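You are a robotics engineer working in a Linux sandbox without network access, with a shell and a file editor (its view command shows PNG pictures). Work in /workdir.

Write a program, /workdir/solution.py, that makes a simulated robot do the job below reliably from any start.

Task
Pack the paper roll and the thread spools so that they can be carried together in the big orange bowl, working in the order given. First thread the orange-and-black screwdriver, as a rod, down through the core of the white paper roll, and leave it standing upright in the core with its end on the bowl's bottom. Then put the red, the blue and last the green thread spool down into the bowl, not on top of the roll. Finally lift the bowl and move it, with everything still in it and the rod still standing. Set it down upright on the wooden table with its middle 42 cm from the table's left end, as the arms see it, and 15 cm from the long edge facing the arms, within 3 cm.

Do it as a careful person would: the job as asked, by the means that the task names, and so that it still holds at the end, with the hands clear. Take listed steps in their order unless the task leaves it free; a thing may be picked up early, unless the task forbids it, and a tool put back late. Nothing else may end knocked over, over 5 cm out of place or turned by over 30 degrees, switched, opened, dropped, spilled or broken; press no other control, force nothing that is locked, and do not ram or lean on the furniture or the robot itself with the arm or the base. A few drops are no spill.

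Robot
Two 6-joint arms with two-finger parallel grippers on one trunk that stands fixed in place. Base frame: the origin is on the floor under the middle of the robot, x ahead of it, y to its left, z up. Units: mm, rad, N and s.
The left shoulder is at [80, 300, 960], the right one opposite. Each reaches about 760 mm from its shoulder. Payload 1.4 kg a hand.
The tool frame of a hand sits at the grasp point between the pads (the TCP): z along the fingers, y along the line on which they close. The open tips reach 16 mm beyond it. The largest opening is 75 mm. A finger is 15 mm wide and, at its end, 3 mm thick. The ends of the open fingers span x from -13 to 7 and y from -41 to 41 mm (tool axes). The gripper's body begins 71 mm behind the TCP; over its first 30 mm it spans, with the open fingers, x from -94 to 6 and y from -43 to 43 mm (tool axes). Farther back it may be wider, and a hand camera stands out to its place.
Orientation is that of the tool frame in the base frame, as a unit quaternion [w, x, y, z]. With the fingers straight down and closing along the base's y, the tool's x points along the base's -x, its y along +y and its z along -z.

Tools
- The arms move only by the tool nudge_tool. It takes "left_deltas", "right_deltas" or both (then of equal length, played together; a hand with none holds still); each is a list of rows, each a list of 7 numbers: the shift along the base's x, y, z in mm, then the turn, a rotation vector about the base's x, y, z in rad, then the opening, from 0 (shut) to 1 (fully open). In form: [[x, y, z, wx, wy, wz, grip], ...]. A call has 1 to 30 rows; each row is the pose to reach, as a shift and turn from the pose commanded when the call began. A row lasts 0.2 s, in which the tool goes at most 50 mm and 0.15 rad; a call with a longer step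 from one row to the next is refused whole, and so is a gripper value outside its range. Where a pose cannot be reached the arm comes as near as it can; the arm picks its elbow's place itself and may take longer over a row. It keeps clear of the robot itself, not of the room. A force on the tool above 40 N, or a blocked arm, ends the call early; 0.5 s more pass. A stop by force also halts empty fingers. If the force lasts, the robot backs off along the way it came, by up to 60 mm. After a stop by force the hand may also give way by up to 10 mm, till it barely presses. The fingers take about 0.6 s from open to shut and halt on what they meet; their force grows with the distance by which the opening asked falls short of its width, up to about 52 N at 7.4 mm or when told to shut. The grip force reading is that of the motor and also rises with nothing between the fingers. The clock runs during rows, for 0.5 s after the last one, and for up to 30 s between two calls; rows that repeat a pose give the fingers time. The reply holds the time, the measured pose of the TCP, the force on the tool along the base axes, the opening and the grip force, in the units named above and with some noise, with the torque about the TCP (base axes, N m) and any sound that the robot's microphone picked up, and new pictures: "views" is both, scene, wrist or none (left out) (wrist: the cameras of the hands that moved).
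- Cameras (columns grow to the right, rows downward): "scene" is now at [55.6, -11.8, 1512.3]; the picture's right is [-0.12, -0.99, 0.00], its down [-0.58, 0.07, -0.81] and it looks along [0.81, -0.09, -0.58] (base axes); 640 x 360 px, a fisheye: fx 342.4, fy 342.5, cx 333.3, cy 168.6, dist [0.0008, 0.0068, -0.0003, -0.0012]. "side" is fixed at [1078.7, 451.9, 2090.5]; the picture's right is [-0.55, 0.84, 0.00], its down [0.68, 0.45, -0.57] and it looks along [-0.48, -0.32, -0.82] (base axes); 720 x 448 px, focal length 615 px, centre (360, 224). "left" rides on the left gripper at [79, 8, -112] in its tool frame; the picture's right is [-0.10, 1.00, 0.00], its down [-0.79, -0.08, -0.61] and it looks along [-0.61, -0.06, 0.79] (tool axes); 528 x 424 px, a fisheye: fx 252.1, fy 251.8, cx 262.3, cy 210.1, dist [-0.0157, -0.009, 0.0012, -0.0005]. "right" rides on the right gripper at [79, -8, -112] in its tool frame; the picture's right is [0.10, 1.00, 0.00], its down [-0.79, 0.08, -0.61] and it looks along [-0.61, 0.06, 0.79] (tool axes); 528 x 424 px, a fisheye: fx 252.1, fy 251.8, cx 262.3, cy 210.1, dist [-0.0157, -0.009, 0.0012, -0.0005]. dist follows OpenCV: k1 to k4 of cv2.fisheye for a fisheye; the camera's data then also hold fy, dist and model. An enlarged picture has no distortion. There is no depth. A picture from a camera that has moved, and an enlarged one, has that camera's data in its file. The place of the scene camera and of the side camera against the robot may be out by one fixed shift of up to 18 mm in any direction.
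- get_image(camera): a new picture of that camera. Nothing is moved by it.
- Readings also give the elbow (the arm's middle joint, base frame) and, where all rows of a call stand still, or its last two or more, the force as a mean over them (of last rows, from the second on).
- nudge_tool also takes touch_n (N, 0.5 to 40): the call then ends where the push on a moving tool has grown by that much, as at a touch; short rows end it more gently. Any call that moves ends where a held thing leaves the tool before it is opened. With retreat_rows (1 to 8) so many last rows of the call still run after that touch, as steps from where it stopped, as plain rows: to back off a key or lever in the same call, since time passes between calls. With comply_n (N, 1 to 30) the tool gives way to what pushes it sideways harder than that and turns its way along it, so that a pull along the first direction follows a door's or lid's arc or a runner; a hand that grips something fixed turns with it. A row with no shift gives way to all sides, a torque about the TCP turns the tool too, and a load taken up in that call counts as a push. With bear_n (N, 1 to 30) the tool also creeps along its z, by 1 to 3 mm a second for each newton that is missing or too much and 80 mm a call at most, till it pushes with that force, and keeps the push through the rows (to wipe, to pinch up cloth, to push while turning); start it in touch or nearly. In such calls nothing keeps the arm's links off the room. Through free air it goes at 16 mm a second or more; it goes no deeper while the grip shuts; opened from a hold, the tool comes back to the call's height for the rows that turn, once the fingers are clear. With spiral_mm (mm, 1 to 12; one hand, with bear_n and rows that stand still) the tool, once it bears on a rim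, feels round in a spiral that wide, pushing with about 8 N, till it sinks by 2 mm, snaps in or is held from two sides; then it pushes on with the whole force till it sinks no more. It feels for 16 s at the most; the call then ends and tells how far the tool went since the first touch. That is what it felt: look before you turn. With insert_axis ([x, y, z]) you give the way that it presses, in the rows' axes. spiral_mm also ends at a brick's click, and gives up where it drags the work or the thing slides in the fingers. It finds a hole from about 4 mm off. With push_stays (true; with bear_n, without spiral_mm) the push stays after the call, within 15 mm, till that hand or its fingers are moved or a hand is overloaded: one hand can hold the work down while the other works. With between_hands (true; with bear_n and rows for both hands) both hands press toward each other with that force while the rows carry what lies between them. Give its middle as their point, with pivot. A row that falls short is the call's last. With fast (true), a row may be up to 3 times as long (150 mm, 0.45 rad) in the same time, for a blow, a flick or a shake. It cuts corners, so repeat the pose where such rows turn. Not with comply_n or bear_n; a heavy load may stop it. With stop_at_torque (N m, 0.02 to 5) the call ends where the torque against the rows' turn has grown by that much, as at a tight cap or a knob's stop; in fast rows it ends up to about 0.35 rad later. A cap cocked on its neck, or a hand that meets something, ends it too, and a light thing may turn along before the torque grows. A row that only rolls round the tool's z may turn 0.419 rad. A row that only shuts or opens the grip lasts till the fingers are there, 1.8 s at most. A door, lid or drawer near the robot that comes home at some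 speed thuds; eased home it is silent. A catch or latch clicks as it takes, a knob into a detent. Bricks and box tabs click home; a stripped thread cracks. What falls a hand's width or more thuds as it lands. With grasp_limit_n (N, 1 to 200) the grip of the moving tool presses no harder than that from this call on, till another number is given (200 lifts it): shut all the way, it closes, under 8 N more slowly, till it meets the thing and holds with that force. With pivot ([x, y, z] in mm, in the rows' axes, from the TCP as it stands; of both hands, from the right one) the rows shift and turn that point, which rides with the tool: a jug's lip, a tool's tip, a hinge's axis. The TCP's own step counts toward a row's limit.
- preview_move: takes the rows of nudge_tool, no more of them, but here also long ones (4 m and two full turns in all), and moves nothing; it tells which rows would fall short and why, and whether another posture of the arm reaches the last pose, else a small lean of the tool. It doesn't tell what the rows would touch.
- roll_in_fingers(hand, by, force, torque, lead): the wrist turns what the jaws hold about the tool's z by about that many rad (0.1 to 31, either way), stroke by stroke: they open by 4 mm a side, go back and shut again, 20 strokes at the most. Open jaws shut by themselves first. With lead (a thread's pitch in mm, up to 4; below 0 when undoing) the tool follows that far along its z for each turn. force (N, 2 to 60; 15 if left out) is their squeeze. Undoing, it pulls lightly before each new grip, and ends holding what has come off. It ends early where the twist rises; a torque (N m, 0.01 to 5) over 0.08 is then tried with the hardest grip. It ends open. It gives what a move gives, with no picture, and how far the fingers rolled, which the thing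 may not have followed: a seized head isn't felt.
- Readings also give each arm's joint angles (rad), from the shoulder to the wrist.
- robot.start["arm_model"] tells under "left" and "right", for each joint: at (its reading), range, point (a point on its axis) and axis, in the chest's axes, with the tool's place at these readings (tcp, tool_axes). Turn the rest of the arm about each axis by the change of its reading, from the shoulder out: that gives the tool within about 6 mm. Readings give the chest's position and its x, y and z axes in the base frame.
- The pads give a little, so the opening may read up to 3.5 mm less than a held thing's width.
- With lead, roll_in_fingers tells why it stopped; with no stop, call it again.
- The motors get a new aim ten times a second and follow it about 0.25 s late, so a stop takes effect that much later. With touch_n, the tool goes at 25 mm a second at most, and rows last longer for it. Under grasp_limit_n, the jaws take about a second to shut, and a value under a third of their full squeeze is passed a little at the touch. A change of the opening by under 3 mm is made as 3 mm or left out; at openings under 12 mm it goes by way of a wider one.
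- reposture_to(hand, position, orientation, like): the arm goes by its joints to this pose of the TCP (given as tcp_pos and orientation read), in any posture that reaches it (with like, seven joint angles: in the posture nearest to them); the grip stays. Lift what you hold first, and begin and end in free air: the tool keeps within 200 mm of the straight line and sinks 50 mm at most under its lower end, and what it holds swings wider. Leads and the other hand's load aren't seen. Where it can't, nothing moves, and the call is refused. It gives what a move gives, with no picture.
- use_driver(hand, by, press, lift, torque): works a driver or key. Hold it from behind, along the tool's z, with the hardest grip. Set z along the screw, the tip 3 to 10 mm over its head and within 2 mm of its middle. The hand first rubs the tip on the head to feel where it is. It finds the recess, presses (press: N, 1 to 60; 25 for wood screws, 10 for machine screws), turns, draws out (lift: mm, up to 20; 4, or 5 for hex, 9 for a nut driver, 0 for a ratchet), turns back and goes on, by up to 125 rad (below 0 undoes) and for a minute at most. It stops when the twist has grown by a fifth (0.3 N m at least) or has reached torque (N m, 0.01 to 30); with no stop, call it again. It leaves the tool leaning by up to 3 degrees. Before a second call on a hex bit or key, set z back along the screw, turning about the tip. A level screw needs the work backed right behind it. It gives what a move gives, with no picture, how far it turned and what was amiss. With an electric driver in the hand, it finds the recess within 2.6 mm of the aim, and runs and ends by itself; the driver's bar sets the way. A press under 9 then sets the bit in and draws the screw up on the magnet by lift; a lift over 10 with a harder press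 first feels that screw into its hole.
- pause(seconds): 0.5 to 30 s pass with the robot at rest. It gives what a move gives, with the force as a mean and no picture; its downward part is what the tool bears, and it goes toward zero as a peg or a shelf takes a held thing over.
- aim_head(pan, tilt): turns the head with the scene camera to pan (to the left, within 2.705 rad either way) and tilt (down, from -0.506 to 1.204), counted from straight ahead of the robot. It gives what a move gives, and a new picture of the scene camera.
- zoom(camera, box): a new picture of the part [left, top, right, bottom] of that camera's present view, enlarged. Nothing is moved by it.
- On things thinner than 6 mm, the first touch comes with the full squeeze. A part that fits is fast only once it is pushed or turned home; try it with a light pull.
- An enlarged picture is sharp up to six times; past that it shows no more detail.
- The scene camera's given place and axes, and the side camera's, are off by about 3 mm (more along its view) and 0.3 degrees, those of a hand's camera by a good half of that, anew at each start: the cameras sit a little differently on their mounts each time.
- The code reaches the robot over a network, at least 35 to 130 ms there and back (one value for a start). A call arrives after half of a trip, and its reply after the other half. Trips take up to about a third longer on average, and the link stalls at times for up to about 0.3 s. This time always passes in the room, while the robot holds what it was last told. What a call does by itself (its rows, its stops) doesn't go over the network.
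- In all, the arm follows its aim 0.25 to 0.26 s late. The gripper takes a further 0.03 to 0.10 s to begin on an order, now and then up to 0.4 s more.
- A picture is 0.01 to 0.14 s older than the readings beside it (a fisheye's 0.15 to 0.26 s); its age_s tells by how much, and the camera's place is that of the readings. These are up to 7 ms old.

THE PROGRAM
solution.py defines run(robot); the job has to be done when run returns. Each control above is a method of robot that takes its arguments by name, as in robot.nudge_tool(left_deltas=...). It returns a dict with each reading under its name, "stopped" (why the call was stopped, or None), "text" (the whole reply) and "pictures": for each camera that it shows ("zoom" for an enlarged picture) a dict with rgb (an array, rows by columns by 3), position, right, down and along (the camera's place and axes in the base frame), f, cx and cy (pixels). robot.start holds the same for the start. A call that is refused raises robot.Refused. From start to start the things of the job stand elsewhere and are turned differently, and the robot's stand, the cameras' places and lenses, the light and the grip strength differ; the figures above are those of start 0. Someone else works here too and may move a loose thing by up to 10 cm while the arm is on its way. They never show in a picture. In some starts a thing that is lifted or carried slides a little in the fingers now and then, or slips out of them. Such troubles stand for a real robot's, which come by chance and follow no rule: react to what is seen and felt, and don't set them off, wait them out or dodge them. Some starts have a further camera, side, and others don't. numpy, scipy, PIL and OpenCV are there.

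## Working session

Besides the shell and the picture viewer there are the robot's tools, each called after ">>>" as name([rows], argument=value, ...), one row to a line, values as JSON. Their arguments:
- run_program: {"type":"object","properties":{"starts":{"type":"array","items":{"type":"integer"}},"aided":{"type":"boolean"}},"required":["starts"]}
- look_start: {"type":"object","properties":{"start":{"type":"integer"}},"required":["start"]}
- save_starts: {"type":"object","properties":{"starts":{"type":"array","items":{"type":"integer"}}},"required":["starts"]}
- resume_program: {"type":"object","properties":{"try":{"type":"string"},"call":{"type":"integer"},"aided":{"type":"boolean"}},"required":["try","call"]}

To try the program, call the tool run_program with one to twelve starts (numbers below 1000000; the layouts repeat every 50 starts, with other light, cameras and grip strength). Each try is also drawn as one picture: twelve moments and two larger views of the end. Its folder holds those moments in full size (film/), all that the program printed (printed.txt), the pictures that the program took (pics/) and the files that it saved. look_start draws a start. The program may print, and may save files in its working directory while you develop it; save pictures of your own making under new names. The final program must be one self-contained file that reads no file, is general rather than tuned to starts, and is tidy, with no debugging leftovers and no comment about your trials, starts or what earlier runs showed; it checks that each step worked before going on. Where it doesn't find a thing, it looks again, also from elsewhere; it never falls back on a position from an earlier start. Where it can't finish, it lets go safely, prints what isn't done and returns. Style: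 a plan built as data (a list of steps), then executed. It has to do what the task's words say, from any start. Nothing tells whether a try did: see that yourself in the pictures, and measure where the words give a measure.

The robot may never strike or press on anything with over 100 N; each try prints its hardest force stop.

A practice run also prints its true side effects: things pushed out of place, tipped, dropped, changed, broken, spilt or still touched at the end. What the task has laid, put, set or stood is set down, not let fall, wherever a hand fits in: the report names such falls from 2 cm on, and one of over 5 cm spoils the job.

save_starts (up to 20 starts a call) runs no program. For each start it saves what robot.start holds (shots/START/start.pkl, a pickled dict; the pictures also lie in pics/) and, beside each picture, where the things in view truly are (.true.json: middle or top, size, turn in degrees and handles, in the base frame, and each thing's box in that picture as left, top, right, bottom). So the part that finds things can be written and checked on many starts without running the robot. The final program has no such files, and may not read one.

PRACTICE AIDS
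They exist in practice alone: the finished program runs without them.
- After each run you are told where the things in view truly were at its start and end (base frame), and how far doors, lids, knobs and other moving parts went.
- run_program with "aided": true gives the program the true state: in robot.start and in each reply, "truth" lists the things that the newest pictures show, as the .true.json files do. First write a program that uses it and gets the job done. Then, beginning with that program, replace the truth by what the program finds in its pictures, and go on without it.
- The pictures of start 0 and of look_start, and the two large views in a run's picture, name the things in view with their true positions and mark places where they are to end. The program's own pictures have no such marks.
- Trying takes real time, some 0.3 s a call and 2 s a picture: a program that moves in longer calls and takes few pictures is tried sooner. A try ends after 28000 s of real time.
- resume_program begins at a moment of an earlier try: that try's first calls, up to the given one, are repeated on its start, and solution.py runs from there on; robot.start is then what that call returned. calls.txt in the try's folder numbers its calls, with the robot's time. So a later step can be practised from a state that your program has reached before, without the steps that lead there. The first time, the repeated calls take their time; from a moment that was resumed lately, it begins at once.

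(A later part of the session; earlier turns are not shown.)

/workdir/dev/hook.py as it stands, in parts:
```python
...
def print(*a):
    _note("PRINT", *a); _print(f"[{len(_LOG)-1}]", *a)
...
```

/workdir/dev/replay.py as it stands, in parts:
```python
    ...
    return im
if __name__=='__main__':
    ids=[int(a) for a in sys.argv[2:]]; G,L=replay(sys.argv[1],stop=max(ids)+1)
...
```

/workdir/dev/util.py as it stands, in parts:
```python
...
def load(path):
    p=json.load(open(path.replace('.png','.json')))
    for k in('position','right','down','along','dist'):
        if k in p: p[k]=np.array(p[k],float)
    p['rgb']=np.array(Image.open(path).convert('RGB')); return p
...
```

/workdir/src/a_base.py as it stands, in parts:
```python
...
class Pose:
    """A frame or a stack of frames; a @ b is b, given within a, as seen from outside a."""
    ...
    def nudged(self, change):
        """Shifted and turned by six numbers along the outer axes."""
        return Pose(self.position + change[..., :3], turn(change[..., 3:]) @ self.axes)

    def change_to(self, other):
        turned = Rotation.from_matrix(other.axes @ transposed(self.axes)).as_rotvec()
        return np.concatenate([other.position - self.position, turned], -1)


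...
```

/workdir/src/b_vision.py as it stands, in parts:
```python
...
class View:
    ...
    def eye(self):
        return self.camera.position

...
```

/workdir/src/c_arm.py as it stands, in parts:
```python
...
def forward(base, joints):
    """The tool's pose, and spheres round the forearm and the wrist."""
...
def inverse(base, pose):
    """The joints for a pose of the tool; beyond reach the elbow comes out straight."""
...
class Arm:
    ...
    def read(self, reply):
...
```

View /workdir/runs/008_start5/film.png

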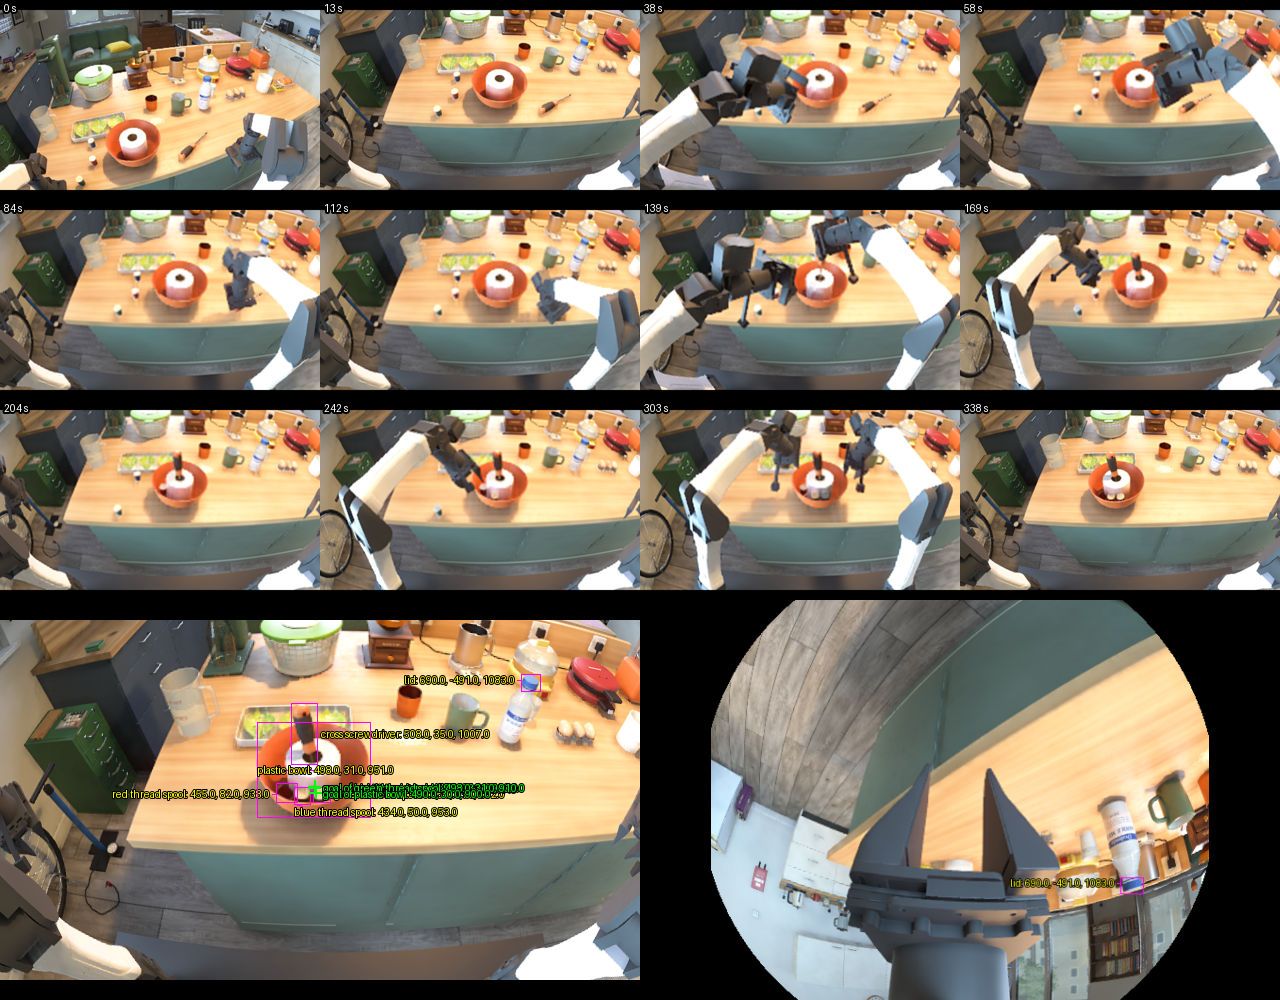

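```bash
cd /workdir && cut -c1-200 runs/008_start5/trace.txt | sed -n '60,400p'
```

```text
[38] thread_rod>look_around>find_bowl>bowl_near>picture zoom scene   
[38]    fit edges 0.71 moved [ 0. -0. -0.] at [500.4 -52.1 901.2]
[38]    fit roll_edges 0.45 moved [-0.2  0.3  0. ] at [500.2 -51.8 901.2]
[38]    fit edges 0.71 moved [ 0. -0. -0.] at [500.4 -52.1 901.2]
[39] thread_rod>look_around>outlooks>picture zoom scene   
[40] thread_rod>look_around>outlooks>picture zoom scene   
[40]    fit rod_edges 0.41 moved [-1.2  9.3 -0.1] at [ 424.  -319.7  916.6]
[41] thread_rod>take>travel>through>play    r:30 p[ 407.6 -383.9  986.8] F[-2.6 -0.6  0.3] w55.9  
[42] thread_rod>take>travel>through>play    r:10 p[ 426.1 -327.9  976.6] F[0.3 0.3 0.9] w55.9  
[43] thread_rod>take>picture zoom right   
[43]    fit rod_edges 0.75 moved [ 4.3 -2.   0.4] at [ 425.6 -320.8  916.6]
[44] thread_rod>take>straight>play    r:4 p[ 434.  -329.7  945.3] F[0.  0.8 1.9] w55.9  
[45] thread_rod>take>picture zoom right   
[45]    fit rod_edges 0.59 moved [-0.1 -1.4 -1.1] at [ 425.8 -321.6  916.5]
[46] thread_rod>take>straight>play    r:3 p[ 433.5 -331.7  928.7] F[-1.2  1.3  0.9] w55.9  
[47] thread_rod>take>exactly>straight>play    r:4 p[ 433.3 -330.2  917.8] F[-0.9  0.1  2.9] w55.9  
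[48] thread_rod>take>exactly>straight>play    r:2 p[ 433.1 -331.8  917.3] F[-3.2  0.1  3. ] w55.9  
[49] thread_rod>take>exactly>straight>play    r:2 p[ 433.1 -331.5  917.1] F[-1.5  1.   3.9] w55.9  
[50] thread_rod>take>fingers    r:2 p[ 433.  -331.9  917. ] F[-2.8  0.8  3.3] w32.7  
[51] thread_rod>take>straight>play    r:6 p[ 430.2 -331.4  965.9] F[ 0.8  1.9 -2.1] w32.7  
[52] thread_rod>insert_rod>travel>through>play    r:30 p[ 497.3  -76.8 1191.9] F[-5.5 -2.1 -6.3] w32.7  
[53] thread_rod>insert_rod>travel>through>play    r:3 p[ 496.9  -67.6 1197. ] F[-3.5 -1.5 -5. ] w32.7  
[54] thread_rod>insert_rod>look_from>travel>through>play    l:25 p[ 360.    57.9 1121.8] F[ 2.1 -1.3  1.7] w74.9  
[55] thread_rod>insert_rod>measure_held_rod>sight_bowl>picture get_image left   
[55]    fit edges 0.76 moved [-0.1 -0.6 -0.2] at [500.4 -52.1 901.2]
[56] thread_rod>insert_rod>measure_held_rod>picture zoom scene   
[57] thread_rod>insert_rod>measure_held_rod>picture zoom left   
[57]    fit rod_edges 0.61 moved [ 0.1  1.  -0.6] at [ 494.9  -54.6 1202. ]
[57]    fit rod_edges 0.45 moved [ 1.4 -0.1 -0.9] at [ 496.3  -54.7 1201. ]
[58] thread_rod>insert_rod>exactly>straight>play    r:2 p[ 489.1  -70.6 1188.8] F[-0.8 -0.7 -2.6] w32.7  
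[59] thread_rod>insert_rod>exactly>straight>play    r:2 p[ 489.8  -71.2 1201.1] F[-0.5 -0.5 -3.3] w32.7  
[60] thread_rod>insert_rod>exactly>straight>play    r:2 p[ 490.8  -70.6 1194.7] F[0.  0.9 0.4] w32.7  
[61] thread_rod>insert_rod>straight>play    r:6 p[ 497.2  -67.3 1161.9] F[3.7 2.2 2.7] w32.7  
[62] thread_rod>insert_rod>straight>play    r:6 p[ 501.1  -65.  1132.8] F[5.5 3.2 3.5] w32.7  
[63] thread_rod>insert_rod>straight>play    r:7 p[ 502.9  -62.9 1100.6] F[2.8 1.1 1.2] w32.7  
[64] thread_rod>insert_rod>set_down>exactly>straight>play    r:4 p[ 503.1  -62.7 1076.7] F[-3.8 -2.2 -1.7] w32.7  
[65] thread_rod>insert_rod>set_down>exactly>straight>play    r:2 p[ 506.  -65. 1077.] F[-3.9 -0.9 -2.6] w32.7  
[66] thread_rod>insert_rod>set_down>exactly>straight>play    r:2 p[ 504.7  -63.2 1077.4] F[-8.5 -2.6 -6.4] w32.7  
[67] thread_rod>insert_rod>set_down>straight>play    r:12 p[ 503.6  -64.4 1069.7] F[-1.9 -1.7 -1.5] w32.7 stopped in row 5 (right hand): the force on the tool changed by as much as was asked; the comm
[68] thread_rod>insert_rod>fingers    r:2 p[ 504.1  -63.9 1072.4] F[-0.6 -0.5 -0.7] w74.9  
[69] thread_rod>insert_rod>straight>play    r:7 p[ 446.4  -97.  1088.7] F[5.4 3.8 4.3] w74.9  
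[70] thread_rod>check_rod>park>travel>through>play    l:25 p[ 245.   535.7 1058.1] F[-0.6 -1.9 -1.8] w74.9  
[71] thread_rod>check_rod>park>travel>through>play    r:24 p[ 245.  -536.8 1060.6] F[ 0.7 -0.5 -1.4] w74.9  
[72] thread_rod>check_rod>find_bowl>bowl_near>picture zoom scene   
[72]    fit edges 0.65 moved [-0.  0.  0.] at [500.4 -52.1 901.2]
[72]    fit roll_edges 0.40 moved [0.4 0.4 0. ] at [500.8 -51.7 901.2]
[72]    fit edges 0.64 moved [0. 0. 0.] at [500.4 -52.  901.2]
[73] pack_spool>look_around>find_bowl>bowl_near>picture zoom scene   
[73]    fit edges 0.66 moved [-0. -0. -0.] at [500.4 -52.  901.2]
[73]    fit roll_edges 0.40 moved [0.4 0.4 0. ] at [500.8 -51.7 901.2]
[73]    fit edges 0.66 moved [-0.  0.  0.] at [500.4 -52.  901.2]
[74] pack_spool>look_around>outlooks>picture zoom scene   
[75] pack_spool>take>travel>through>play    l:30 p[ 494.3  126.4 1002. ] F[-1.9  1.3 -1.5] w55.9  
[76] pack_spool>take>travel>through>play    l:1 p[ 494.4  126.5 1002. ] F[-4.9  0.6 -2.2] w55.9  
[77] pack_spool>take>picture zoom left   
[77]    fit spool_edges 0.85 moved [-4.1 -1.5  0.4] at [486.6 131.1 923.2]
[78] pack_spool>take>straight>play    l:4 p[489.2 126.3 964.8] F[4.3 0.1 1.7] w55.9  
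[79] pack_spool>take>picture zoom left   
[79]    fit spool_edges 0.92 moved [-0.3 -0.5  0.7] at [486.3 130.8 923.3]
[80] pack_spool>take>straight>play    l:2 p[490.3 122.5 955.1] F[7.  0.1 1.6] w55.9  
[81] pack_spool>take>exactly>straight>play    l:4 p[490.2 124.6 938.1] F[ 1.  -1.3  1.4] w55.9  
[82] pack_spool>take>exactly>straight>play    l:2 p[490.2 124.5 940.1] F[-2.6  0.2 -1.3] w55.9  
[83] pack_spool>take>fingers    l:2 p[490.1 124.5 940.6] F[-2.1  0.1  0. ] w28.9  
[84] pack_spool>take>straight>play    l:6 p[ 491.1  123.7 1001.2] F[-5.2  0.2 -2.9] w28.9  
[85] pack_spool>travel>through>play    l:13 p[ 479.6    9.5 1071.1] F[-2.4  0.6 -0.6] w28.9  
[86] pack_spool>sight_bowl>picture get_image left   
[86]    fit edges 0.67 moved [-2.2  1.2  1.7] at [500.2 -51.9 901.3]
[87] pack_spool>exactly>straight>play    l:5 p[ 479.4    8.8 1026. ] F[-6.8  4.2 -3.7] w28.9  
[88] pack_spool>exactly>straight>play    l:2 p[ 478.9   10.3 1016.5] F[ 4.9 -2.2  1.6] w28.9  
[89] pack_spool>exactly>straight>play    l:2 p[ 478.7   11.3 1029. ] F[-3.8  1.9 -2.9] w28.9  
[90] pack_spool>set_down>exactly>straight>play    l:6 p[479.    9.7 989.7] F[2.8 0.  2.1] w28.9  
[91] pack_spool>set_down>straight>play    l:8 p[481.6   9.  988.1] F[-0.4  0.2  0.5] w28.9 stopped in row 4 (left hand): the force on the tool changed by as much as was asked; the commanded pose now l
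[92] pack_spool>fingers    l:2 p[481.7   8.8 988.2] F[ 2.8 -1.4 -0.2] w36.9  
[93] pack_spool>straight>play    l:7 p[ 474.9    9.4 1019.4] F[-3.7  2.  -2.5] w36.9  
[94] pack_spool>straight>play    l:5 p[ 480.7   11.8 1070.8] F[ 2.1 -2.5  0.9] w36.9  
[95] pack_spool>look_from>travel>through>play    l:15 p[ 417.4    9.7 1066. ] F[-1.2  2.3 -3.3] w36.9  
[96] pack_spool>sight_bowl>picture get_image left   
[96]    fit edges 0.56 moved [-0.1 -0.9  1.5] at [500.4 -52.1 901.2]
[97] pack_spool>look_around>park>travel>through>play    l:30 p[ 296.2  512.4 1065.1] F[3.6 2.9 4.6] w36.9  
[98] pack_spool>look_around>park>travel>through>play    l:8 p[ 245.4  536.2 1063.9] F[2.3 1.4 3.2] w36.9  
[99] pack_spool>look_around>find_bowl>bowl_near>picture zoom scene   
[99]    fit edges 0.65 moved [ 0.1 -0.   0. ] at [500.5 -52.1 901.2]
[99]    fit roll_edges 0.45 moved [ 0.3  0.3 -0. ] at [500.8 -51.8 901.2]
[99]    fit edges 0.65 moved [-0. -0.  0.] at [500.4 -52.1 901.2]
[100] pack_spool>look_around>outlooks>picture zoom scene   
[101] pack_spool>take>travel>through>play    l:25 p[591.6 122.1 999.1] F[-5.8  2.4 -2. ] w55.9  
[102] pack_spool>take>picture zoom left   
[102]    fit spool_edges 0.83 moved [-2.3  2.2 -0.2] at [588.2 135.6 923.2]
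[103] pack_spool>take>straight>play    l:4 p[588.4 126.6 961.4] F[-3.3  1.9 -2.2] w55.9  
[104] pack_spool>take>picture zoom left   
[104]    fit spool_edges 0.90 moved [-0.1  2.5  0.9] at [588.1 137.  923.3]
[105] pack_spool>take>straight>play    l:2 p[587.8 128.2 950.3] F[ 6.1 -3.   1.9] w55.9  
[106] pack_spool>take>exactly>straight>play    l:3 p[589.1 128.8 937.3] F[ 5.6 -2.6  1.2] w55.9  
[107] pack_spool>take>fingers    l:2 p[589.  128.9 937.1] F[ 1.7 -2.1  1.1] w28.9  
[108] pack_spool>take>straight>play    l:6 p[ 587.4  129.9 1004.3] F[-3.3  1.  -3. ] w28.9  
[109] pack_spool>travel>through>play    l:13 p[ 437.9  -34.9 1066.2] F[-4.3  5.4 -4.4] w28.9  
[110] pack_spool>sight_bowl>picture get_image left   
[110]    fit edges 0.64 moved [-2.2  0.2  0.6] at [500.3 -52.  901.2]
[111] pack_spool>exactly>straight>play    l:5 p[ 434.   -32.6 1016.2] F[-3.   4.4 -3. ] w28.9  
[112] pack_spool>exactly>straight>play    l:2 p[ 436.8  -33.8 1026.1] F[-8.5  7.2 -5.5] w28.9  
[113] pack_spool>exactly>straight>play    l:2 p[ 435.9  -34.1 1023.2] F[ 1.8 -2.1  1.9] w28.9  
[114] pack_spool>set_down>exactly>straight>play    l:6 p[434.8 -32.9 985.7] F[ 3.8 -4.7  4.1] w28.9  
[115] pack_spool>set_down>exactly>straight>play    l:2 p[435.8 -32.  986.4] F[ 1.7 -3.9  0.4] w28.9  
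[116] pack_spool>set_down>exactly>straight>play    l:2 p[435.5 -34.3 990. ] F[-0.6  1.  -1.8] w28.9  
[117] pack_spool>set_down>straight>play    l:8 p[437.  -34.1 985.6] F[-2.8  1.5 -2.2] w28.9 stopped in row 5 (left hand): the force on the tool changed by as much as was asked; the commanded pose now 
[118] pack_spool>fingers    l:2 p[437.7 -34.7 987.9] F[-3.3  3.4 -1.4] w36.9  
[119] pack_spool>straight>play    l:7 p[ 435.   -33.4 1023.4] F[-3.8  4.4 -3.1] w36.9  
[120] pack_spool>straight>play    l:5 p[ 436.8  -33.5 1063.7] F[0.1 0.4 0.9] w36.9  
[121] pack_spool>look_from>travel>through>play    l:16 p[ 415.9   26.5 1066.2] F[ 4.2 -2.   3.3] w36.9  
[122] pack_spool>sight_bowl>picture get_image left   
[122]    fit edges 0.72 moved [-1.6  1.2  0.5] at [500.4 -52.  901.3]
[123] pack_spool>look_around>park>travel>through>play    l:26 p[ 246.7  537.3 1063.1] F[2.2 2.2 1.9] w36.9  
[124] pack_spool>look_around>find_bowl>bowl_near>picture zoom scene   
[124]    fit edges 0.64 moved [ 0. -0.  0.] at [500.4 -52.1 901.2]
[124]    fit roll_edges 0.45 moved [ 0.5  0.3 -0. ] at [500.9 -51.8 901.2]
[124]    fit edges 0.64 moved [-0.  0. -0.] at [500.4 -52.1 901.2]
[125] pack_spool>look_around>outlooks>picture zoom scene   
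[126] pack_spool>take>travel>through>play    l:29 p[ 402.1  185.  1002.6] F[1.1 1.1 2.6] w55.9  
[127] pack_spool>take>picture zoom left   
[127]    fit spool_edges 0.81 moved [-2.4  0.2 -0.2] at [399.7 192.9 923.2]
[128] pack_spool>take>straight>play    l:4 p[405.  186.9 971.4] F[2.  1.  2.2] w55.9  
[129] pack_spool>take>picture zoom left   
[129]    fit spool_edges 0.83 moved [-0.6  1.6 -0.3] at [399.3 194.  923.2]
[130] pack_spool>take>straight>play    l:3 p[402.1 187.7 954.2] F[-0.8 -0.6  1.7] w55.9  
[131] pack_spool>take>exactly>straight>play    l:4 p[402.  188.1 940.6] F[ 0.1 -0.9  1. ] w55.9  
[132] pack_spool>take>fingers    l:2 p[401.2 188.  938.2] F[ 0.2 -0.4  1. ] w28.5  
[133] pack_spool>take>straight>play    l:6 p[400.2 188.6 998.5] F[-0.2 -0.6 -2.8] w28.5  
[134] pack_spool>travel>through>play    l:21 p[ 434.3  -83.3 1068.1] F[0.8 0.5 1.1] w28.5  
[135] pack_spool>sight_bowl>picture get_image left   
[135]    fit edges 0.60 moved [ 0.1 -0.1  1.2] at [500.4 -52.  901.2]
[136] pack_spool>exactly>straight>play    l:4 p[ 430.3  -81.4 1023. ] F[-2.1  3.8 -2.4] w28.5  
[137] pack_spool>exactly>straight>play    l:2 p[ 432.9  -84.1 1030.7] F[-0.1  0.4 -0.1] w28.5  
[138] pack_spool>exactly>straight>play    l:2 p[ 432.7  -82.7 1024.5] F[-0.9  0.9 -1.5] w28.5  
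[139] pack_spool>set_down>exactly>straight>play    l:4 p[ 433.5  -79.8 1007.4] F[-4.3  4.6 -2.5] w28.5  
[140] pack_spool>set_down>exactly>straight>play    l:2 p[ 433.3  -83.7 1005.3] F[-3.7  5.8 -2.3] w28.5  
[141] pack_spool>set_down>exactly>straight>play    l:2 p[ 433.3  -81.5 1000.7] F[-2.7  1.  -1.3] w28.5  
[142] pack_spool>set_down>straight>play    l:6 p[432.3 -82.1 997.1] F[ 3.7 -3.9  3.5] w28.5 stopped in row 3 (left hand): the force on the tool changed by as much as was asked; the commanded pose now 
[143] pack_spool>fingers    l:2 p[432.8 -81.7 996.8] F[ 0.6 -0.3  0.9] w36.5  
[144] pack_spool>straight>play    l:6 p[ 432.2  -82.4 1023.8] F[ 3.6 -2.9  1.2] w36.5  
[145] pack_spool>straight>play    l:5 p[ 435.   -84.  1069.5] F[ 4.3 -7.5  3.6] w36.5  
[146] pack_spool>look_from>travel>through>play    l:17 p[ 403.7  -25.2 1065.3] F[ 3.8 -3.   2.6] w36.5  
[147] pack_spool>sight_bowl>picture get_image left   
[147]    fit edges 0.72 moved [-1.3  1.   1.2] at [500.4 -52.  901.3]
[148] carry_bowl>look_around>park>travel>through>play    l:29 p[ 244.2  538.9 1062.1] F[3.2 1.7 2.1] w36.5  
[149] carry_bowl>look_around>find_bowl>bowl_near>picture zoom scene   
[149]    fit edges 0.62 moved [ 0.5 -0.2  0. ] at [500.9 -52.2 901.2]
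[149]    fit roll_edges 0.49 moved [ 0.8  0.1 -0. ] at [501.7 -52.1 901.2]
[149]    fit edges 0.62 moved [-0.   0.1 -0. ] at [500.9 -52.2 901.2]
[150] carry_bowl>travel>through>play    l:28 p[ 521.5   45.8 1045.8] F[-4.9  2.7 -3. ] w36.5  
[151] carry_bowl>travel>through>play    r:21 p[ 483.1 -170.3 1040. ] F[-5.5 -1.5 -4. ] w35.7  
[152] carry_bowl>sight_bowl>picture get_image left   
[152]    fit edges 0.56 moved [ 0.4 -1.8 -1.8] at [500.9 -52.3 901. ]
[153] carry_bowl>sight_bowl>picture get_image right   
[153]    fit edges 0.81 moved [-3.9  0.6 -1.8] at [500.9 -52.1 901.2]
[154] carry_bowl>exactly>straight>play    l:4 p[ 526.7   45.5 1014.9] F[-7.2  3.1 -2.8] w36.5 r:4 p[ 479.4 -160.3 1012.5] F[3.6 0.9 1. ] w35.7  
[155] carry_bowl>exactly>straight>play    l:2 p[ 526.7   43.8 1015.8] F[ 0.2 -0.1  0. ] w36.5 r:2 p[ 479.7 -164.1 1016.9] F[-0.7 -0.2 -1.9] w35.7  
[156] carry_bowl>exactly>straight>play    l:2 p[ 526.5   45.5 1014.7] F[ 2.8 -1.6  0.6] w36.5  
[157] carry_bowl>exactly>straight>play    l:7 p[523.8  40.8 978.3] F[ 7.2 -2.   2.5] w36.5 r:7 p[ 479.  -160.3  982.4] F[3.3 0.6 1. ] w35.7  
[158] carry_bowl>exactly>straight>play    l:2 p[524.8  41.  979.7] F[ 5.3 -2.1  1.4] w36.5 r:2 p[ 479.3 -160.2  982.2] F[-1.  -1.  -0.7] w35.7  
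[159] carry_bowl>exactly>straight>play    l:2 p[524.   40.2 979.8] F[ 2.4 -0.9 -0.4] w36.5 r:2 p[ 482.3 -159.   987.8] F[-1.9 -1.2 -0.4] w35.7  
[160] carry_bowl>fingers    l:2 p[524.5  39.6 984.2] F[-1.2  3.   0.1] w4.6 r:2 p[ 485.1 -158.1  987.3] F[ 0.2 -3.8  0.2] w4.6  
[161] carry_bowl>straight>play    l:8 p[ 522.9   41.1 1018.1] F[-6.4  7.  -5.6] w4.2 r:8 p[ 483.9 -157.1 1021.6] F[-4.7 -5.7 -4.4] w4.6  
[162] carry_bowl>picture zoom scene   
[163] carry_bowl>straight>play    l:11 p[ 524.4  130.5 1016.4] F[6.6 2.1 0.3] w4.2 r:11 p[ 486.9  -67.1 1024.9] F[-5.1 -6.8 -5.4] w4.6  
[164] carry_bowl>set_down>exactly>straight>play    l:5 p[522.4 132.4 992.1] F[ 6.7  2.4 -0.3] w4.6 r:5 p[484.  -64.6 998.5] F[ 5.4 -2.1  1.3] w4.6  
[165] carry_bowl>set_down>exactly>straight>play    l:2 p[524.3 132.2 998. ] F[-1.8  5.9 -4.5] w4.6 r:2 p[ 485.3  -64.4 1001.8] F[ 4.9 -0.8  1.2] w4.6  
[166] carry_bowl>set_down>exactly>straight>play    l:2 p[524.2 131.2 997.9] F[-2.   5.1 -3.8] w4.6 r:2 p[ 484.5  -65.3 1002.2] F[ 0.8 -2.9  0.5] w4.6  
[167] carry_bowl>set_down>straight>play    l:10 p[521.2 133.  991.4] F[-1.   2.3 -2.3] w4.2 r:10 p[482.7 -64.  998.2] F[-3.6 -3.3 -3.8] w4.2 stopped in row 5 (right hand): the force on the tool change
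[168] carry_bowl>fingers    l:2 p[519.7 131.7 990.6] F[-2.6  1.7 -1.6] w35.7 r:2 p[482.3 -65.5 996.5] F[2.  1.4 1.6] w35.7  
[169] carry_bowl>straight>play    l:8 p[ 530.8  140.4 1047.9] F[-5.4  2.2 -3.4] w35.7 r:8 p[ 481.4  -74.  1045.4] F[-2.8 -2.3 -1.5] w35.7  
[170] carry_bowl>look_around>park>travel>through>play    l:24 p[ 249.9  532.8 1057.4] F[2.5 3.  1.5] w35.7  
[171] carry_bowl>look_around>park>travel>through>play    r:26 p[ 245.2 -533.8 1057. ] F[ 1.9 -1.7  3.4] w35.7  
[172] carry_bowl>look_around>find_bowl>bowl_near>picture zoom scene   
[172]    fit edges 0.64 moved [-2.2  0.2  0. ] at [498.1  40.4 901.2]
[172]    fit roll_edges 0.38 moved [0.9 0.2 0. ] at [499.1  40.7 901.2]
[172]    fit edges 0.64 moved [-0.  0.  0.] at [498.1  40.4 901.2]
[172] PRINT Done.
```

```bash
cd /workdir && cat dev/ctl.py dev/band.py; python3 dev/ctl.py runs/008_start5 left 84 118; tail -12 runs/008_start0/trace.txt | cut -c1-220
```

```text
import sys,pickle
exec(''.join(open(f'src/{f}.py').read() for f in ('a_base','b_vision','c_arm')))
np.set_printoptions(precision=1,suppress=True,linewidth=200)
L=pickle.load(open(sys.argv[1]+'/log.pkl','rb')); h=sys.argv[2]; lo,hi=map(int,sys.argv[3:5])
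base=np.array([60,300 if h=='left' else -300,960.])
def P(r): w,x,y,z=r[h+'_orientation']; return Pose(r[h+'_tcp_pos'],Rotation.from_quat([x,y,z,w]).as_matrix())
m=P(L[0][2]); cmd=m
for i,(n,kw,r) in enumerate(L[1:],1):
    if h+'_tcp_pos' not in r: continue
    d=np.array(kw[h+'_deltas'][-1][:6]) if h+'_deltas' in kw else np.zeros(6)
    cmd=cmd.nudged(d); m1=P(r)
    if lo<=i<=hi: print(i,len(kw.get(h+'_deltas',[])),'d',d[:3],'err',m1.position-m.position-d[:3],'meas-cmd',m1.position-cmd.position,'dq',np.degrees(inverse(base,m1)-inverse(base,cmd)),'F',np.array(r[h+'_wrist_force']))
    m=m1
import sys,pickle
exec(''.join(open(f'src/{f}.py').read() for f in ('a_base','b_vision','c_arm')))
np.set_printoptions(precision=2,suppress=True,linewidth=200)
for run in sys.argv[1:]:
  L=pickle.load(open(run+'/log.pkl','rb'))
  for h in('left','right'):
    base=np.array([60,300 if h=='left' else -300,960.])
    def P(r): w,x,y,z=r[h+'_orientation']; return Pose(r[h+'_tcp_pos'],Rotation.from_quat([x,y,z,w]).as_matrix())
    m=P(L[0][2]); cmd=m; E=[];D=[]
    for i,(n,kw,r) in enumerate(L[1:],1):
        if h+'_deltas' not in kw: continue
        if r.get('stopped') or 'refused' in r or 'reach' in r['text']: break
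        d=np.array(kw[h+'_deltas'])[:,:6]; qs=inverse(base,cmd.nudged(np.r_[np.zeros((1,6)),d])); cmd=cmd.nudged(d[-1]); m1=P(r)
        # length of the last monotone run of the command
        dq=np.diff(qs,axis=0); run_=np.zeros(6)
        for j in range(6):
            v=dq[::-1,j]; v=v[abs(v)>1e-7]
            if len(v): k=np.argmax(np.sign(v)!=np.sign(v[0])) or len(v); run_[j]=v[:k].sum()
        moved=inverse(base,m1)-inverse(base,m)
        E.append(np.degrees(inverse(base,m1)-qs[-1])); D.append(np.degrees(run_)*(abs(moved)>0.004)*(r[h+'_grip_width']>34)); m=m1
    E=np.array(E);D=np.array(D); out=[]
    for j in range(6):
        p=E[D[:,j]>2.2,j]; n=E[D[:,j]<-2.2,j]
        out.append(f'{(np.mean(n)-np.mean(p))/2:.2f}~{np.sqrt((np.var(n)+np.var(p))/2):.2f}c{(np.mean(n)+np.mean(p))/2:+.1f}' if len(p) and len(n) else '-')
    print(run,h[0],len(E),'  '.join(out))
84 6 d [ 0.5 -0.1 56.4] err [ 0.5 -0.7  4.2] meas-cmd [ 0.6  2.4 -0.1] dq [ 0.   0.1 -0.3  0.3  0.9  0.2] F [-5.2  0.2 -2.9]
85 13 d [ -12.7 -117.3   68.6] err [1.2 3.1 1.3] meas-cmd [1.8 5.5 1.1] dq [ 0.3 -0.1 -0.4  0.7  1.1 -0.3] F [-2.4  0.6 -0.6]
87 5 d [  0.8   2.2 -46.9] err [-1.  -2.9  1.8] meas-cmd [0.9 2.6 3. ] dq [ 0.3  0.8 -2.3  1.7  0.2  0.4] F [-6.8  4.2 -3.7]
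88 2 d [-0.7  1.4  2.7] err [  0.2   0.1 -12.2] meas-cmd [ 1.   2.7 -9.3] dq [ 0.2  1.3 -0.6  0.8  0.6  0.5] F [ 4.9 -2.2  1.6]
89 2 d [0.5 0.6 4.8] err [-0.7  0.4  7.7] meas-cmd [ 0.3  3.  -1.6] dq [ 0.   0.7 -1.2  1.2  1.   0.2] F [-3.8  1.9 -2.9]
90 6 d [  0.2  -2.2 -43.3] err [0.1 0.6 4. ] meas-cmd [0.4 3.6 2.4] dq [ 0.3  0.  -0.7  0.9  0.4  0.1] F [2.8 0.  2.1]
91 8 d [ 0.2  1.5 -4.9] err [ 2.4 -2.2  3.3] meas-cmd [2.8 1.4 5.7] dq [ 0.2  1.3 -3.7  2.6  0.3 -0.3] F [-0.4  0.2  0.5]
92 2 d [0. 0. 0.] err [ 0.1 -0.2  0.1] meas-cmd [2.9 1.2 5.8] dq [ 0.1  1.2 -3.4  2.3  0.5 -0.2] F [ 2.8 -1.4 -0.2]
93 7 d [-3.1  1.1 32.6] err [-3.7 -0.5 -1.4] meas-cmd [-0.8  0.8  4.4] dq [-0.3  1.5 -4.   3.1  1.  -0.4] F [-3.7  2.  -2.5]
94 5 d [ 3.3  1.1 56. ] err [ 2.5  1.3 -4.6] meas-cmd [ 1.7  2.1 -0.3] dq [ 0.   2.6 -5.1  4.1  0.8 -0.8] F [ 2.1 -2.5  0.9]
95 15 d [-63.4  -1.4  -8.3] err [ 0.1 -0.7  3.5] meas-cmd [1.8 1.4 3.3] dq [ 0.2  1.5 -3.2  2.4  0.2  0.2] F [-1.2  2.3 -3.3]
97 30 d [-122.   500.8   -4.4] err [0.8 1.9 3.5] meas-cmd [2.6 3.3 6.8] dq [-0.2  1.8 -3.6  2.2  0.6 -0.4] F [3.6 2.9 4.6]
98 8 d [-49.   23.5  -1.5] err [-1.8  0.3  0.3] meas-cmd [0.7 3.6 7.1] dq [-0.   1.8 -3.6  2.4  0.5 -0.5] F [2.3 1.4 3.2]
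101 25 d [ 348.5 -414.7  -67.8] err [-2.3  0.6  3. ] meas-cmd [-1.6  4.3 10.1] dq [ 0.6  1.4 -5.4  5.  -0.9 -0.3] F [-5.8  2.4 -2. ]
103 4 d [ -4.6   8.6 -30.7] err [ 1.4 -4.1 -7. ] meas-cmd [-0.2  0.2  3.1] dq [ 0.2  1.4 -3.6  3.4 -0.6  0.1] F [-3.3  1.9 -2.2]
105 2 d [-0.5  0.6 -9.7] err [-0.1  1.  -1.4] meas-cmd [-0.2  1.2  1.7] dq [ 0.1  1.7 -4.   4.1  0.2  0.2] F [ 6.1 -3.   1.9]
106 3 d [  0.6   0.7 -12.4] err [ 0.7 -0.1 -0.6] meas-cmd [0.5 1.2 1.1] dq [ 0.1  1.6 -3.5  3.5  0.3  0.1] F [ 5.6 -2.6  1.2]
107 2 d [0. 0. 0.] err [-0.1  0.1 -0.2] meas-cmd [0.4 1.3 0.9] dq [ 0.1  1.4 -3.1  3.1  0.1 -0. ] F [ 1.7 -2.1  1.1]
108 6 d [ 0.1 -0.  55.3] err [-1.7  1.  11.9] meas-cmd [-1.3  2.3 12.8] dq [ 0.2  0.4 -3.8  3.4 -0.  -0.1] F [-3.3  1.  -3. ]
109 13 d [-151.3 -164.3   63.3] err [ 1.8 -0.5 -1.4] meas-cmd [ 0.5  1.8 11.4] dq [ 0.3  2.8 -7.8  5.3 -0.5 -0.1] F [-4.3  5.4 -4.4]
111 5 d [ -1.9   2.9 -39.9] err [ -2.   -0.6 -10.1] meas-cmd [-1.5  1.2  1.3] dq [-0.   1.4 -3.1  3.1  0.1  0.2] F [-3.   4.4 -3. ]
112 2 d [ 2.1 -0.9  2.4] err [ 0.7 -0.3  7.5] meas-cmd [-0.8  1.   8.8] dq [ 0.   1.  -3.8  3.1 -0.2 -0.4] F [-8.5  7.2 -5.5]
113 2 d [-2.3 -0.3 -0.2] err [ 1.4 -0.  -2.7] meas-cmd [0.7 0.9 6.2] dq [ 0.2  1.7 -4.5  3.6 -0.3 -0.4] F [ 1.8 -2.1  1.9]
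114 6 d [  0.5   1.4 -34.1] err [-1.6 -0.2 -3.4] meas-cmd [-0.9  0.8  2.8] dq [ 0.   1.5 -3.5  3.5 -0.1 -0.2] F [ 3.8 -4.7  4.1]
115 2 d [ 1.3 -0.   2.8] err [-0.3  0.9 -2.1] meas-cmd [-1.2  1.7  0.7] dq [ 0.1  1.4 -2.9  3.2 -0.3  0.1] F [ 1.7 -3.9  0.4]
116 2 d [-1.  -2.9  1.8] err [0.7 0.6 1.8] meas-cmd [-0.5  2.3  2.4] dq [ 0.3  0.9 -2.5  2.7 -0.6 -0.1] F [-0.6  1.  -1.8]
117 8 d [  1.5   2.5 -13.2] err [ 0.  -2.3  8.8] meas-cmd [-0.5  0.  11.2] dq [ 0.1  1.4 -5.3  5.  -0.4  0. ] F [-2.8  1.5 -2.2]
118 2 d [0. 0. 0.] err [ 0.7 -0.6  2.3] meas-cmd [ 0.2 -0.6 13.5] dq [ 0.1  1.4 -5.6  5.  -0.3  0.1] F [-3.3  3.4 -1.4]
[140] pack_spool>take>picture zoom left   
[140]    fit spool_edges 0.81 moved [-1.1  0.1 -0.7] at [385.4 194.7 925.3]
[141] pack_spool>take>straight>play    l:4 p[383.8 193.  969.8] F[ 3.7 -1.   0.8] w55.9  
[142] pack_spool>take>picture zoom left   
[142]    fit spool_edges 0.92 moved [ 0.3  0.6 -0.1] at [385.6 194.9 925.3]
[143] pack_spool>take>straight>play    l:3 p[384.8 194.  954.2] F[2.5 0.  2.6] w55.9  
[144] pack_spool>take>exactly>straight>play    l:4 p[383.9 193.2 939.6] F[-1.2  0.1  1.8] w55.9  
[145] pack_spool>take>fingers    l:2 p[384.2 193.3 939.1] F[-1.2 -0.4  0.8] w28.1  
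[146] pack_spool>take>straight>play    l:6 p[382.3 194.2 997.8] F[-0.4 -0.5 -2.6] w28.1  
[146] PRINT put the green spool into the bowl: the left arm can't reach there
[146] PRINT put the green spool into the bowl: the left arm can't reach there
[146] PRINT Not done: put the green spool into the bowl; carry the bowl to its place
```

```bash
cd /workdir && cat > dev/ctl2.py <<'EOF'
import sys,pickle
exec(''.join(open(f'src/{f}.py').read() for f in ('a_base','b_vision','c_arm')))
np.set_printoptions(precision=2,suppress=True,linewidth=220,floatmode='fixed',sign=' ')
def table(run,h):
    L=pickle.load(open(run+'/log.pkl','rb'))
    base=np.array([60,300 if h=='left' else -300,960.])
    def P(r): w,x,y,z=r[h+'_orientation']; return Pose(r[h+'_tcp_pos'],Rotation.from_quat([x,y,z,w]).as_matrix())
    def tau(r):
        q=inverse(base,P(r)); p=forward(base,q)[0]; J=p.change_to(forward(base,q+1e-5*np.eye(6))[0])/1e-5
        return J[:,:3]@np.array(r[h+'_wrist_force'])/1000+J[:,3:]@np.array(r[h+'_wrist_torque'])
    prev=L[0][2]; out=[]
    for i,(n,kw,r) in enumerate(L[1:],1):
        if h+'_tcp_pos' not in r: continue
        if h+'_deltas' in kw:
            d=np.array(kw[h+'_deltas'])[:,:6]; m=P(prev); q0=inverse(base,m); qs=inverse(base,m.nudged(d))-q0
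            out.append(dict(i=i,n=len(d),q=q0,cmd=qs[-1],qs=qs,got=inverse(base,P(r))-q0,t0=tau(prev),t1=tau(r),stop=r.get('stopped'),text=r['text'],w=r[h+'_grip_width']))
        prev=r
    return out
if __name__=='__main__':
    lo,hi=map(int,sys.argv[3:5])
    for o in table(sys.argv[1],sys.argv[2]):
        if lo<=o['i']<=hi: print(o['i'],o['n'],'el %.2f'%o['q'][2],'cmd',np.degrees(o['cmd'][:4]),'got',np.degrees(o['got'][:4]),'tau',o['t1'],o['stop'] or '')
EOF
python3 dev/ctl2.py runs/008_start5 left 84 118; python3 dev/ctl2.py runs/008_start5 right 57 67
```

```text
84 6 el 1.32 cmd [  0.00   1.70 -15.62  14.39] got [ -0.04   1.28 -15.77  14.27] tau [-0.84  1.04  1.76  1.29 -0.15  0.19] 
85 13 el 1.04 cmd [-12.31   2.65 -15.24  -3.83] got [-12.05   2.10 -14.61  -4.16] tau [-0.42  0.06  0.49  0.60 -0.08  0.10] 
87 5 el 0.79 cmd [-2.10  7.93 -6.73  7.68] got [-2.07  9.11 -9.18  9.07] tau [-0.18  1.23  2.08  2.05  0.01  0.25] 
88 2 el 0.63 cmd [-0.03 -2.03  3.14 -1.99] got [-0.14 -1.45  4.62 -2.73] tau [ 0.50 -0.44 -1.20 -1.30  0.11 -0.15] 
89 2 el 0.71 cmd [ 0.41  1.04 -2.88  1.93] got [ 0.25  0.38 -3.42  2.29] tau [-0.27  1.09  1.39  1.16  0.03  0.13] 
90 6 el 0.65 cmd [-1.20  0.10  8.90 -5.91] got [-0.95 -0.41  9.04 -6.03] tau [ 0.83 -0.93 -1.02 -0.67  0.17 -0.07] 
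91 8 el 0.81 cmd [ 0.17 -1.49  3.85 -2.89] got [ 0.10 -0.14  0.79 -1.21] tau [ 0.01 -0.41 -0.23 -0.08 -0.07  0.02] stopped in row 4 (left hand): the force on the tool changed by as much as was asked; the commanded pose now lies on the row's line, as far along as the tool got
92 2 el 0.82 cmd [ 0.00  0.00  0.00  0.00] got [-0.09 -0.15  0.24 -0.24] tau [ 0.20  0.13 -0.52 -0.77  0.08 -0.13] 
93 7 el 0.82 cmd [ 0.96  1.41 -9.54  7.12] got [ 0.53  0.96 -8.64  7.22] tau [-0.25  0.89  1.25  1.07  0.03  0.08] 
94 5 el 0.67 cmd [ 2.57 -9.09  7.10 -8.60] got [ 2.91 -7.76  5.66 -7.51] tau [-0.47 -0.07 -0.58 -0.69 -0.10 -0.07] 
95 15 el 0.77 cmd [-21.41  -7.61  12.54   7.19] got [-21.04  -7.08  10.55   8.55] tau [ 0.49  1.10  1.27  0.72 -0.09  0.19] 
97 30 el 0.96 cmd [ 88.83 -24.96  27.62   0.76] got [ 88.32 -24.52  26.39   1.34] tau [-0.10 -0.89 -2.03 -1.31  0.04 -0.06] 
98 8 el 1.42 cmd [11.34 -3.06  3.36  0.27] got [11.67 -3.14  3.34  0.46] tau [-0.26 -0.61 -1.27 -0.71 -0.09  0.04] 
101 25 el 1.47 cmd [-72.54  44.01 -39.66 -22.65] got [-72.24  43.88 -40.36 -21.49] tau [ 0.17  0.89  1.71  1.64  0.03 -0.16] 
103 4 el 0.77 cmd [ 0.47 -4.01 13.91 -9.64] got [  0.09  -3.15  13.97 -10.36] tau [ 0.42  1.08  1.44  0.96  0.02 -0.01] 
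105 2 el 1.01 cmd [ 0.30 -0.57  3.17 -2.75] got [ 0.15 -0.07  2.48 -2.03] tau [-0.53 -1.05 -2.06 -1.64 -0.17  0.12] 
106 3 el 1.06 cmd [ 0.16 -0.50  3.88 -3.91] got [ 0.17 -0.50  4.10 -4.33] tau [-0.41 -0.76 -1.78 -1.44 -0.10  0.08] 
107 2 el 1.13 cmd [ 0.00  0.00  0.00  0.00] got [ 0.04 -0.19  0.42 -0.38] tau [-0.77 -0.66 -0.93 -0.64 -0.20  0.12] 
108 6 el 1.14 cmd [  0.00   2.70 -17.59  15.63] got [  0.07   0.97 -16.80  15.26] tau [-0.00  1.39  1.54  1.02 -0.04  0.01] 
109 13 el 0.84 cmd [-24.47  -3.98 -10.23  18.21] got [-24.19  -3.00 -11.72  18.94] tau [ 0.55  1.37  2.06  1.92  0.09 -0.17] 
111 5 el 0.64 cmd [ 0.87 -3.76 15.07 -9.04] got [ 0.51 -3.61 16.85 -9.92] tau [ 0.57  1.09  1.77  1.39  0.12 -0.17] 
112 2 el 0.93 cmd [ 0.06  1.52 -3.18  2.08] got [ 0.13  0.94 -3.63  1.99] tau [-0.17  1.90  3.43  2.99 -0.12 -0.19] 
113 2 el 0.87 cmd [-0.26 -1.02  1.85 -1.12] got [-0.12 -0.18  0.92 -0.53] tau [-0.22 -0.69 -0.98 -0.74 -0.07  0.03] 
114 6 el 0.89 cmd [ 0.21 -2.44 11.82 -9.29] got [ 0.04 -2.03 11.72 -8.88] tau [-0.58 -1.75 -2.47 -1.64 -0.18  0.06] 
115 2 el 1.09 cmd [ 0.03 -0.33  0.09 -0.41] got [ 0.17 -0.47  0.73 -0.73] tau [-0.91 -0.05 -0.86 -0.89 -0.28  0.10] 
116 2 el 1.10 cmd [-0.46  0.57 -1.34  0.92] got [-0.27  0.11 -0.86  0.42] tau [ 0.16  0.79  0.78  0.37  0.01 -0.02] 
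117 8 el 1.09 cmd [ 0.41 -0.75  4.23 -3.65] got [ 0.16 -0.13  1.28 -1.36] tau [-0.39  0.96  1.32  0.86 -0.21  0.00] stopped in row 5 (left hand): the force on the tool changed by as much as was asked; the commanded pose now lies on the row's line, as far along as the tool got
118 2 el 1.11 cmd [ 0.00  0.00  0.00  0.00] got [-0.03 -0.06 -0.31  0.03] tau [ 0.19  0.50  1.35  1.15  0.03 -0.05] 
58 2 el 0.48 cmd [-0.53 -8.55 15.00 -8.33] got [-0.42 -7.67 15.30 -7.89] tau [-0.10  0.97  0.97  0.62 -0.06  0.07] 
59 2 el 0.75 cmd [-0.11 -0.04 -1.70 -0.44] got [-0.15 -0.29 -1.34 -0.43] tau [-0.10  1.39  1.23  0.71 -0.02 -0.02] 
60 2 el 0.72 cmd [ 0.19  0.99  1.05 -0.01] got [ 0.01 -0.01  1.23 -0.46] tau [ 0.35 -0.09 -0.15 -0.14  0.11 -0.08] 
61 6 el 0.74 cmd [ 0.22 -2.96 10.79 -6.94] got [ 0.30 -2.05 10.55 -6.68] tau [ 0.12 -0.36 -1.18 -1.16  0.03  0.02] 
62 6 el 0.93 cmd [-0.51 -1.20  8.10 -5.54] got [-0.36 -1.45  8.61 -6.02] tau [ 0.14 -0.50 -1.80 -1.63  0.04  0.01] 
63 7 el 1.08 cmd [ 0.47 -0.15  7.36 -5.07] got [ 0.41 -0.41  7.07 -4.81] tau [-0.14 -0.12 -0.77 -0.70 -0.02  0.03] 
64 4 el 1.20 cmd [-0.54  1.45  3.33 -2.16] got [-0.21  0.67  3.32 -1.79] tau [ 0.02  0.35  1.30  1.13  0.02  0.10] 
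65 2 el 1.26 cmd [-0.03  0.05  0.01 -0.37] got [-0.31  0.00  0.16 -0.56] tau [ 0.50  0.82  1.57  1.15  0.18 -0.08] 
66 2 el 1.26 cmd [ 0.59  0.04 -0.61  0.74] got [ 0.25  0.10 -0.34  0.39] tau [ 0.83  1.99  3.63  2.56  0.24 -0.06] 
67 12 el 1.26 cmd [ 0.04 -1.78  6.43 -5.67] got [-0.02  0.02  1.24 -0.41] tau [-0.28  0.44  0.93  0.69 -0.07  0.03] stopped in row 5 (right hand): the force on the tool changed by as much as was asked; the commanded pose now lies on the row's line, as far along as the tool got
```

```bash
cd /workdir && cat > /tmp/t.py <<'EOF'
import sys,pickle
exec(''.join(open(f'src/{f}.py').read() for f in ('a_base','b_vision','c_arm')))
np.set_printoptions(precision=2,suppress=True,linewidth=220,floatmode='fixed',sign=' ')
L=pickle.load(open('runs/008_start5/log.pkl','rb'))
h='left'; base=np.array([60,300,960.])
def P(r): w,x,y,z=r[h+'_orientation']; return Pose(r[h+'_tcp_pos'],Rotation.from_quat([x,y,z,w]).as_matrix())
for i in (84,85,87,88,89,90,108,109,111,112,113):
    r=L[i][2]; q=np.array(r['left_joint angles']); print(i,np.degrees(inverse(base,P(r))),np.degrees(q))
print(L[88][2]['text']); print(np.array(L[87][1]['left_deltas']));print(np.array(L[88][1]['left_deltas']))
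EOF
python3 /tmp/t.py
```

```text
84 [-15.86  32.61  59.68  68.37 -29.72 -53.45] [ 15.93  32.72   0.00  59.47  68.53  60.39 -53.40]
85 [-27.92  34.71  45.08  64.21 -29.29 -33.34] [ 27.90  34.72   0.00  45.21  64.11  60.68 -33.29]
87 [-29.98  43.83  35.90  73.28 -23.46 -35.70] [ 30.02  44.00   0.00  35.58  73.51  66.58 -35.70]
88 [-30.12  42.38  40.52  70.56 -22.64 -35.64] [ 30.08  42.63   0.00  40.11  70.82  67.32 -35.70]
89 [-29.87  42.76  37.11  72.85 -23.23 -35.97] [ 29.91  42.91   0.00  36.78  72.99  66.81 -35.92]
90 [-30.81  42.36  46.15  66.82 -20.76 -36.14] [ 30.83  42.40   0.00  46.01  66.98  69.21 -36.21]
108 [-20.15  41.47  48.30  52.10  11.26  14.06] [  20.23   41.60    0.00   48.01   52.31  101.30   14.21]
109 [-44.34  38.48  36.58  71.04  13.41  19.01] [  44.40   38.27    0.00   36.78   70.87  103.48   19.02]
111 [-43.84  34.87  53.43  61.12  11.41  18.60] [  43.77   35.01    0.00   53.23   61.31  101.41   18.62]
112 [-43.71  35.81  49.80  63.11  11.43  18.73] [  43.72   35.81    0.00   49.79   63.20  101.41   18.79]
113 [-43.83  35.62  50.72  62.58  11.53  18.86] [  43.77   35.70    0.00   50.59   62.68  101.41   18.79]
t: 184.7
left_tcp_pos: [478.9, 10.3, 1016.5]
left_orientation: [0.234, 0.556, 0.777, -0.18]
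left_wrist_force: [4.9, -2.2, 1.6]
left_wrist_torque: [0.0, 0.04, 0.0]
left_grip_width: 28.9
left_gripper_force: 58.0
left_joint angles: [0.525, 0.744, 0.0, 0.7, 1.236, 1.175, -0.623]
left_elbow: [231.8, 199.8, 1153.9]
right_tcp_pos: [244.9, -537.0, 1061.8]
right_orientation: [0.153, 0.429, 0.887, -0.077]
right_wrist_force: [0.4, 0.1, -1.4]
right_wrist_torque: [-0.02, -0.07, 0.0]
right_grip_width: 74.9
right_gripper_force: 0.1
right_joint angles: [-0.906, 0.005, 0.0, 1.489, 1.304, 1.574, -0.005]
right_elbow: [73.0, -316.9, 1223.9]
left joints allow a turn about the tool's z of: [1.396, -2.793]
chest position: [0.0, 0.0, 960.0]
chest axes: [[1.0, 0.0, 0.0], [0.0, 1.0, 0.0], [0.0, 0.0, 1.0]]
head pan, tilt: [0.002, 0.901]
[[  1.39   1.56  -8.42   0.04   0.00  -0.00   0.00]
 [  1.13   1.81 -23.72   0.09   0.02  -0.01   0.00]
 [  0.88   2.06 -39.01   0.15   0.04  -0.01   0.00]
 [  0.76   2.19 -46.92   0.17   0.05  -0.01   0.00]
 [  0.76   2.19 -46.92   0.17   0.05  -0.01   0.00]]
[[-0.66  1.44  2.74 -0.00 -0.02  0.00  0.00]
 [-0.66  1.44  2.74 -0.00 -0.02  0.00  0.00]]
```

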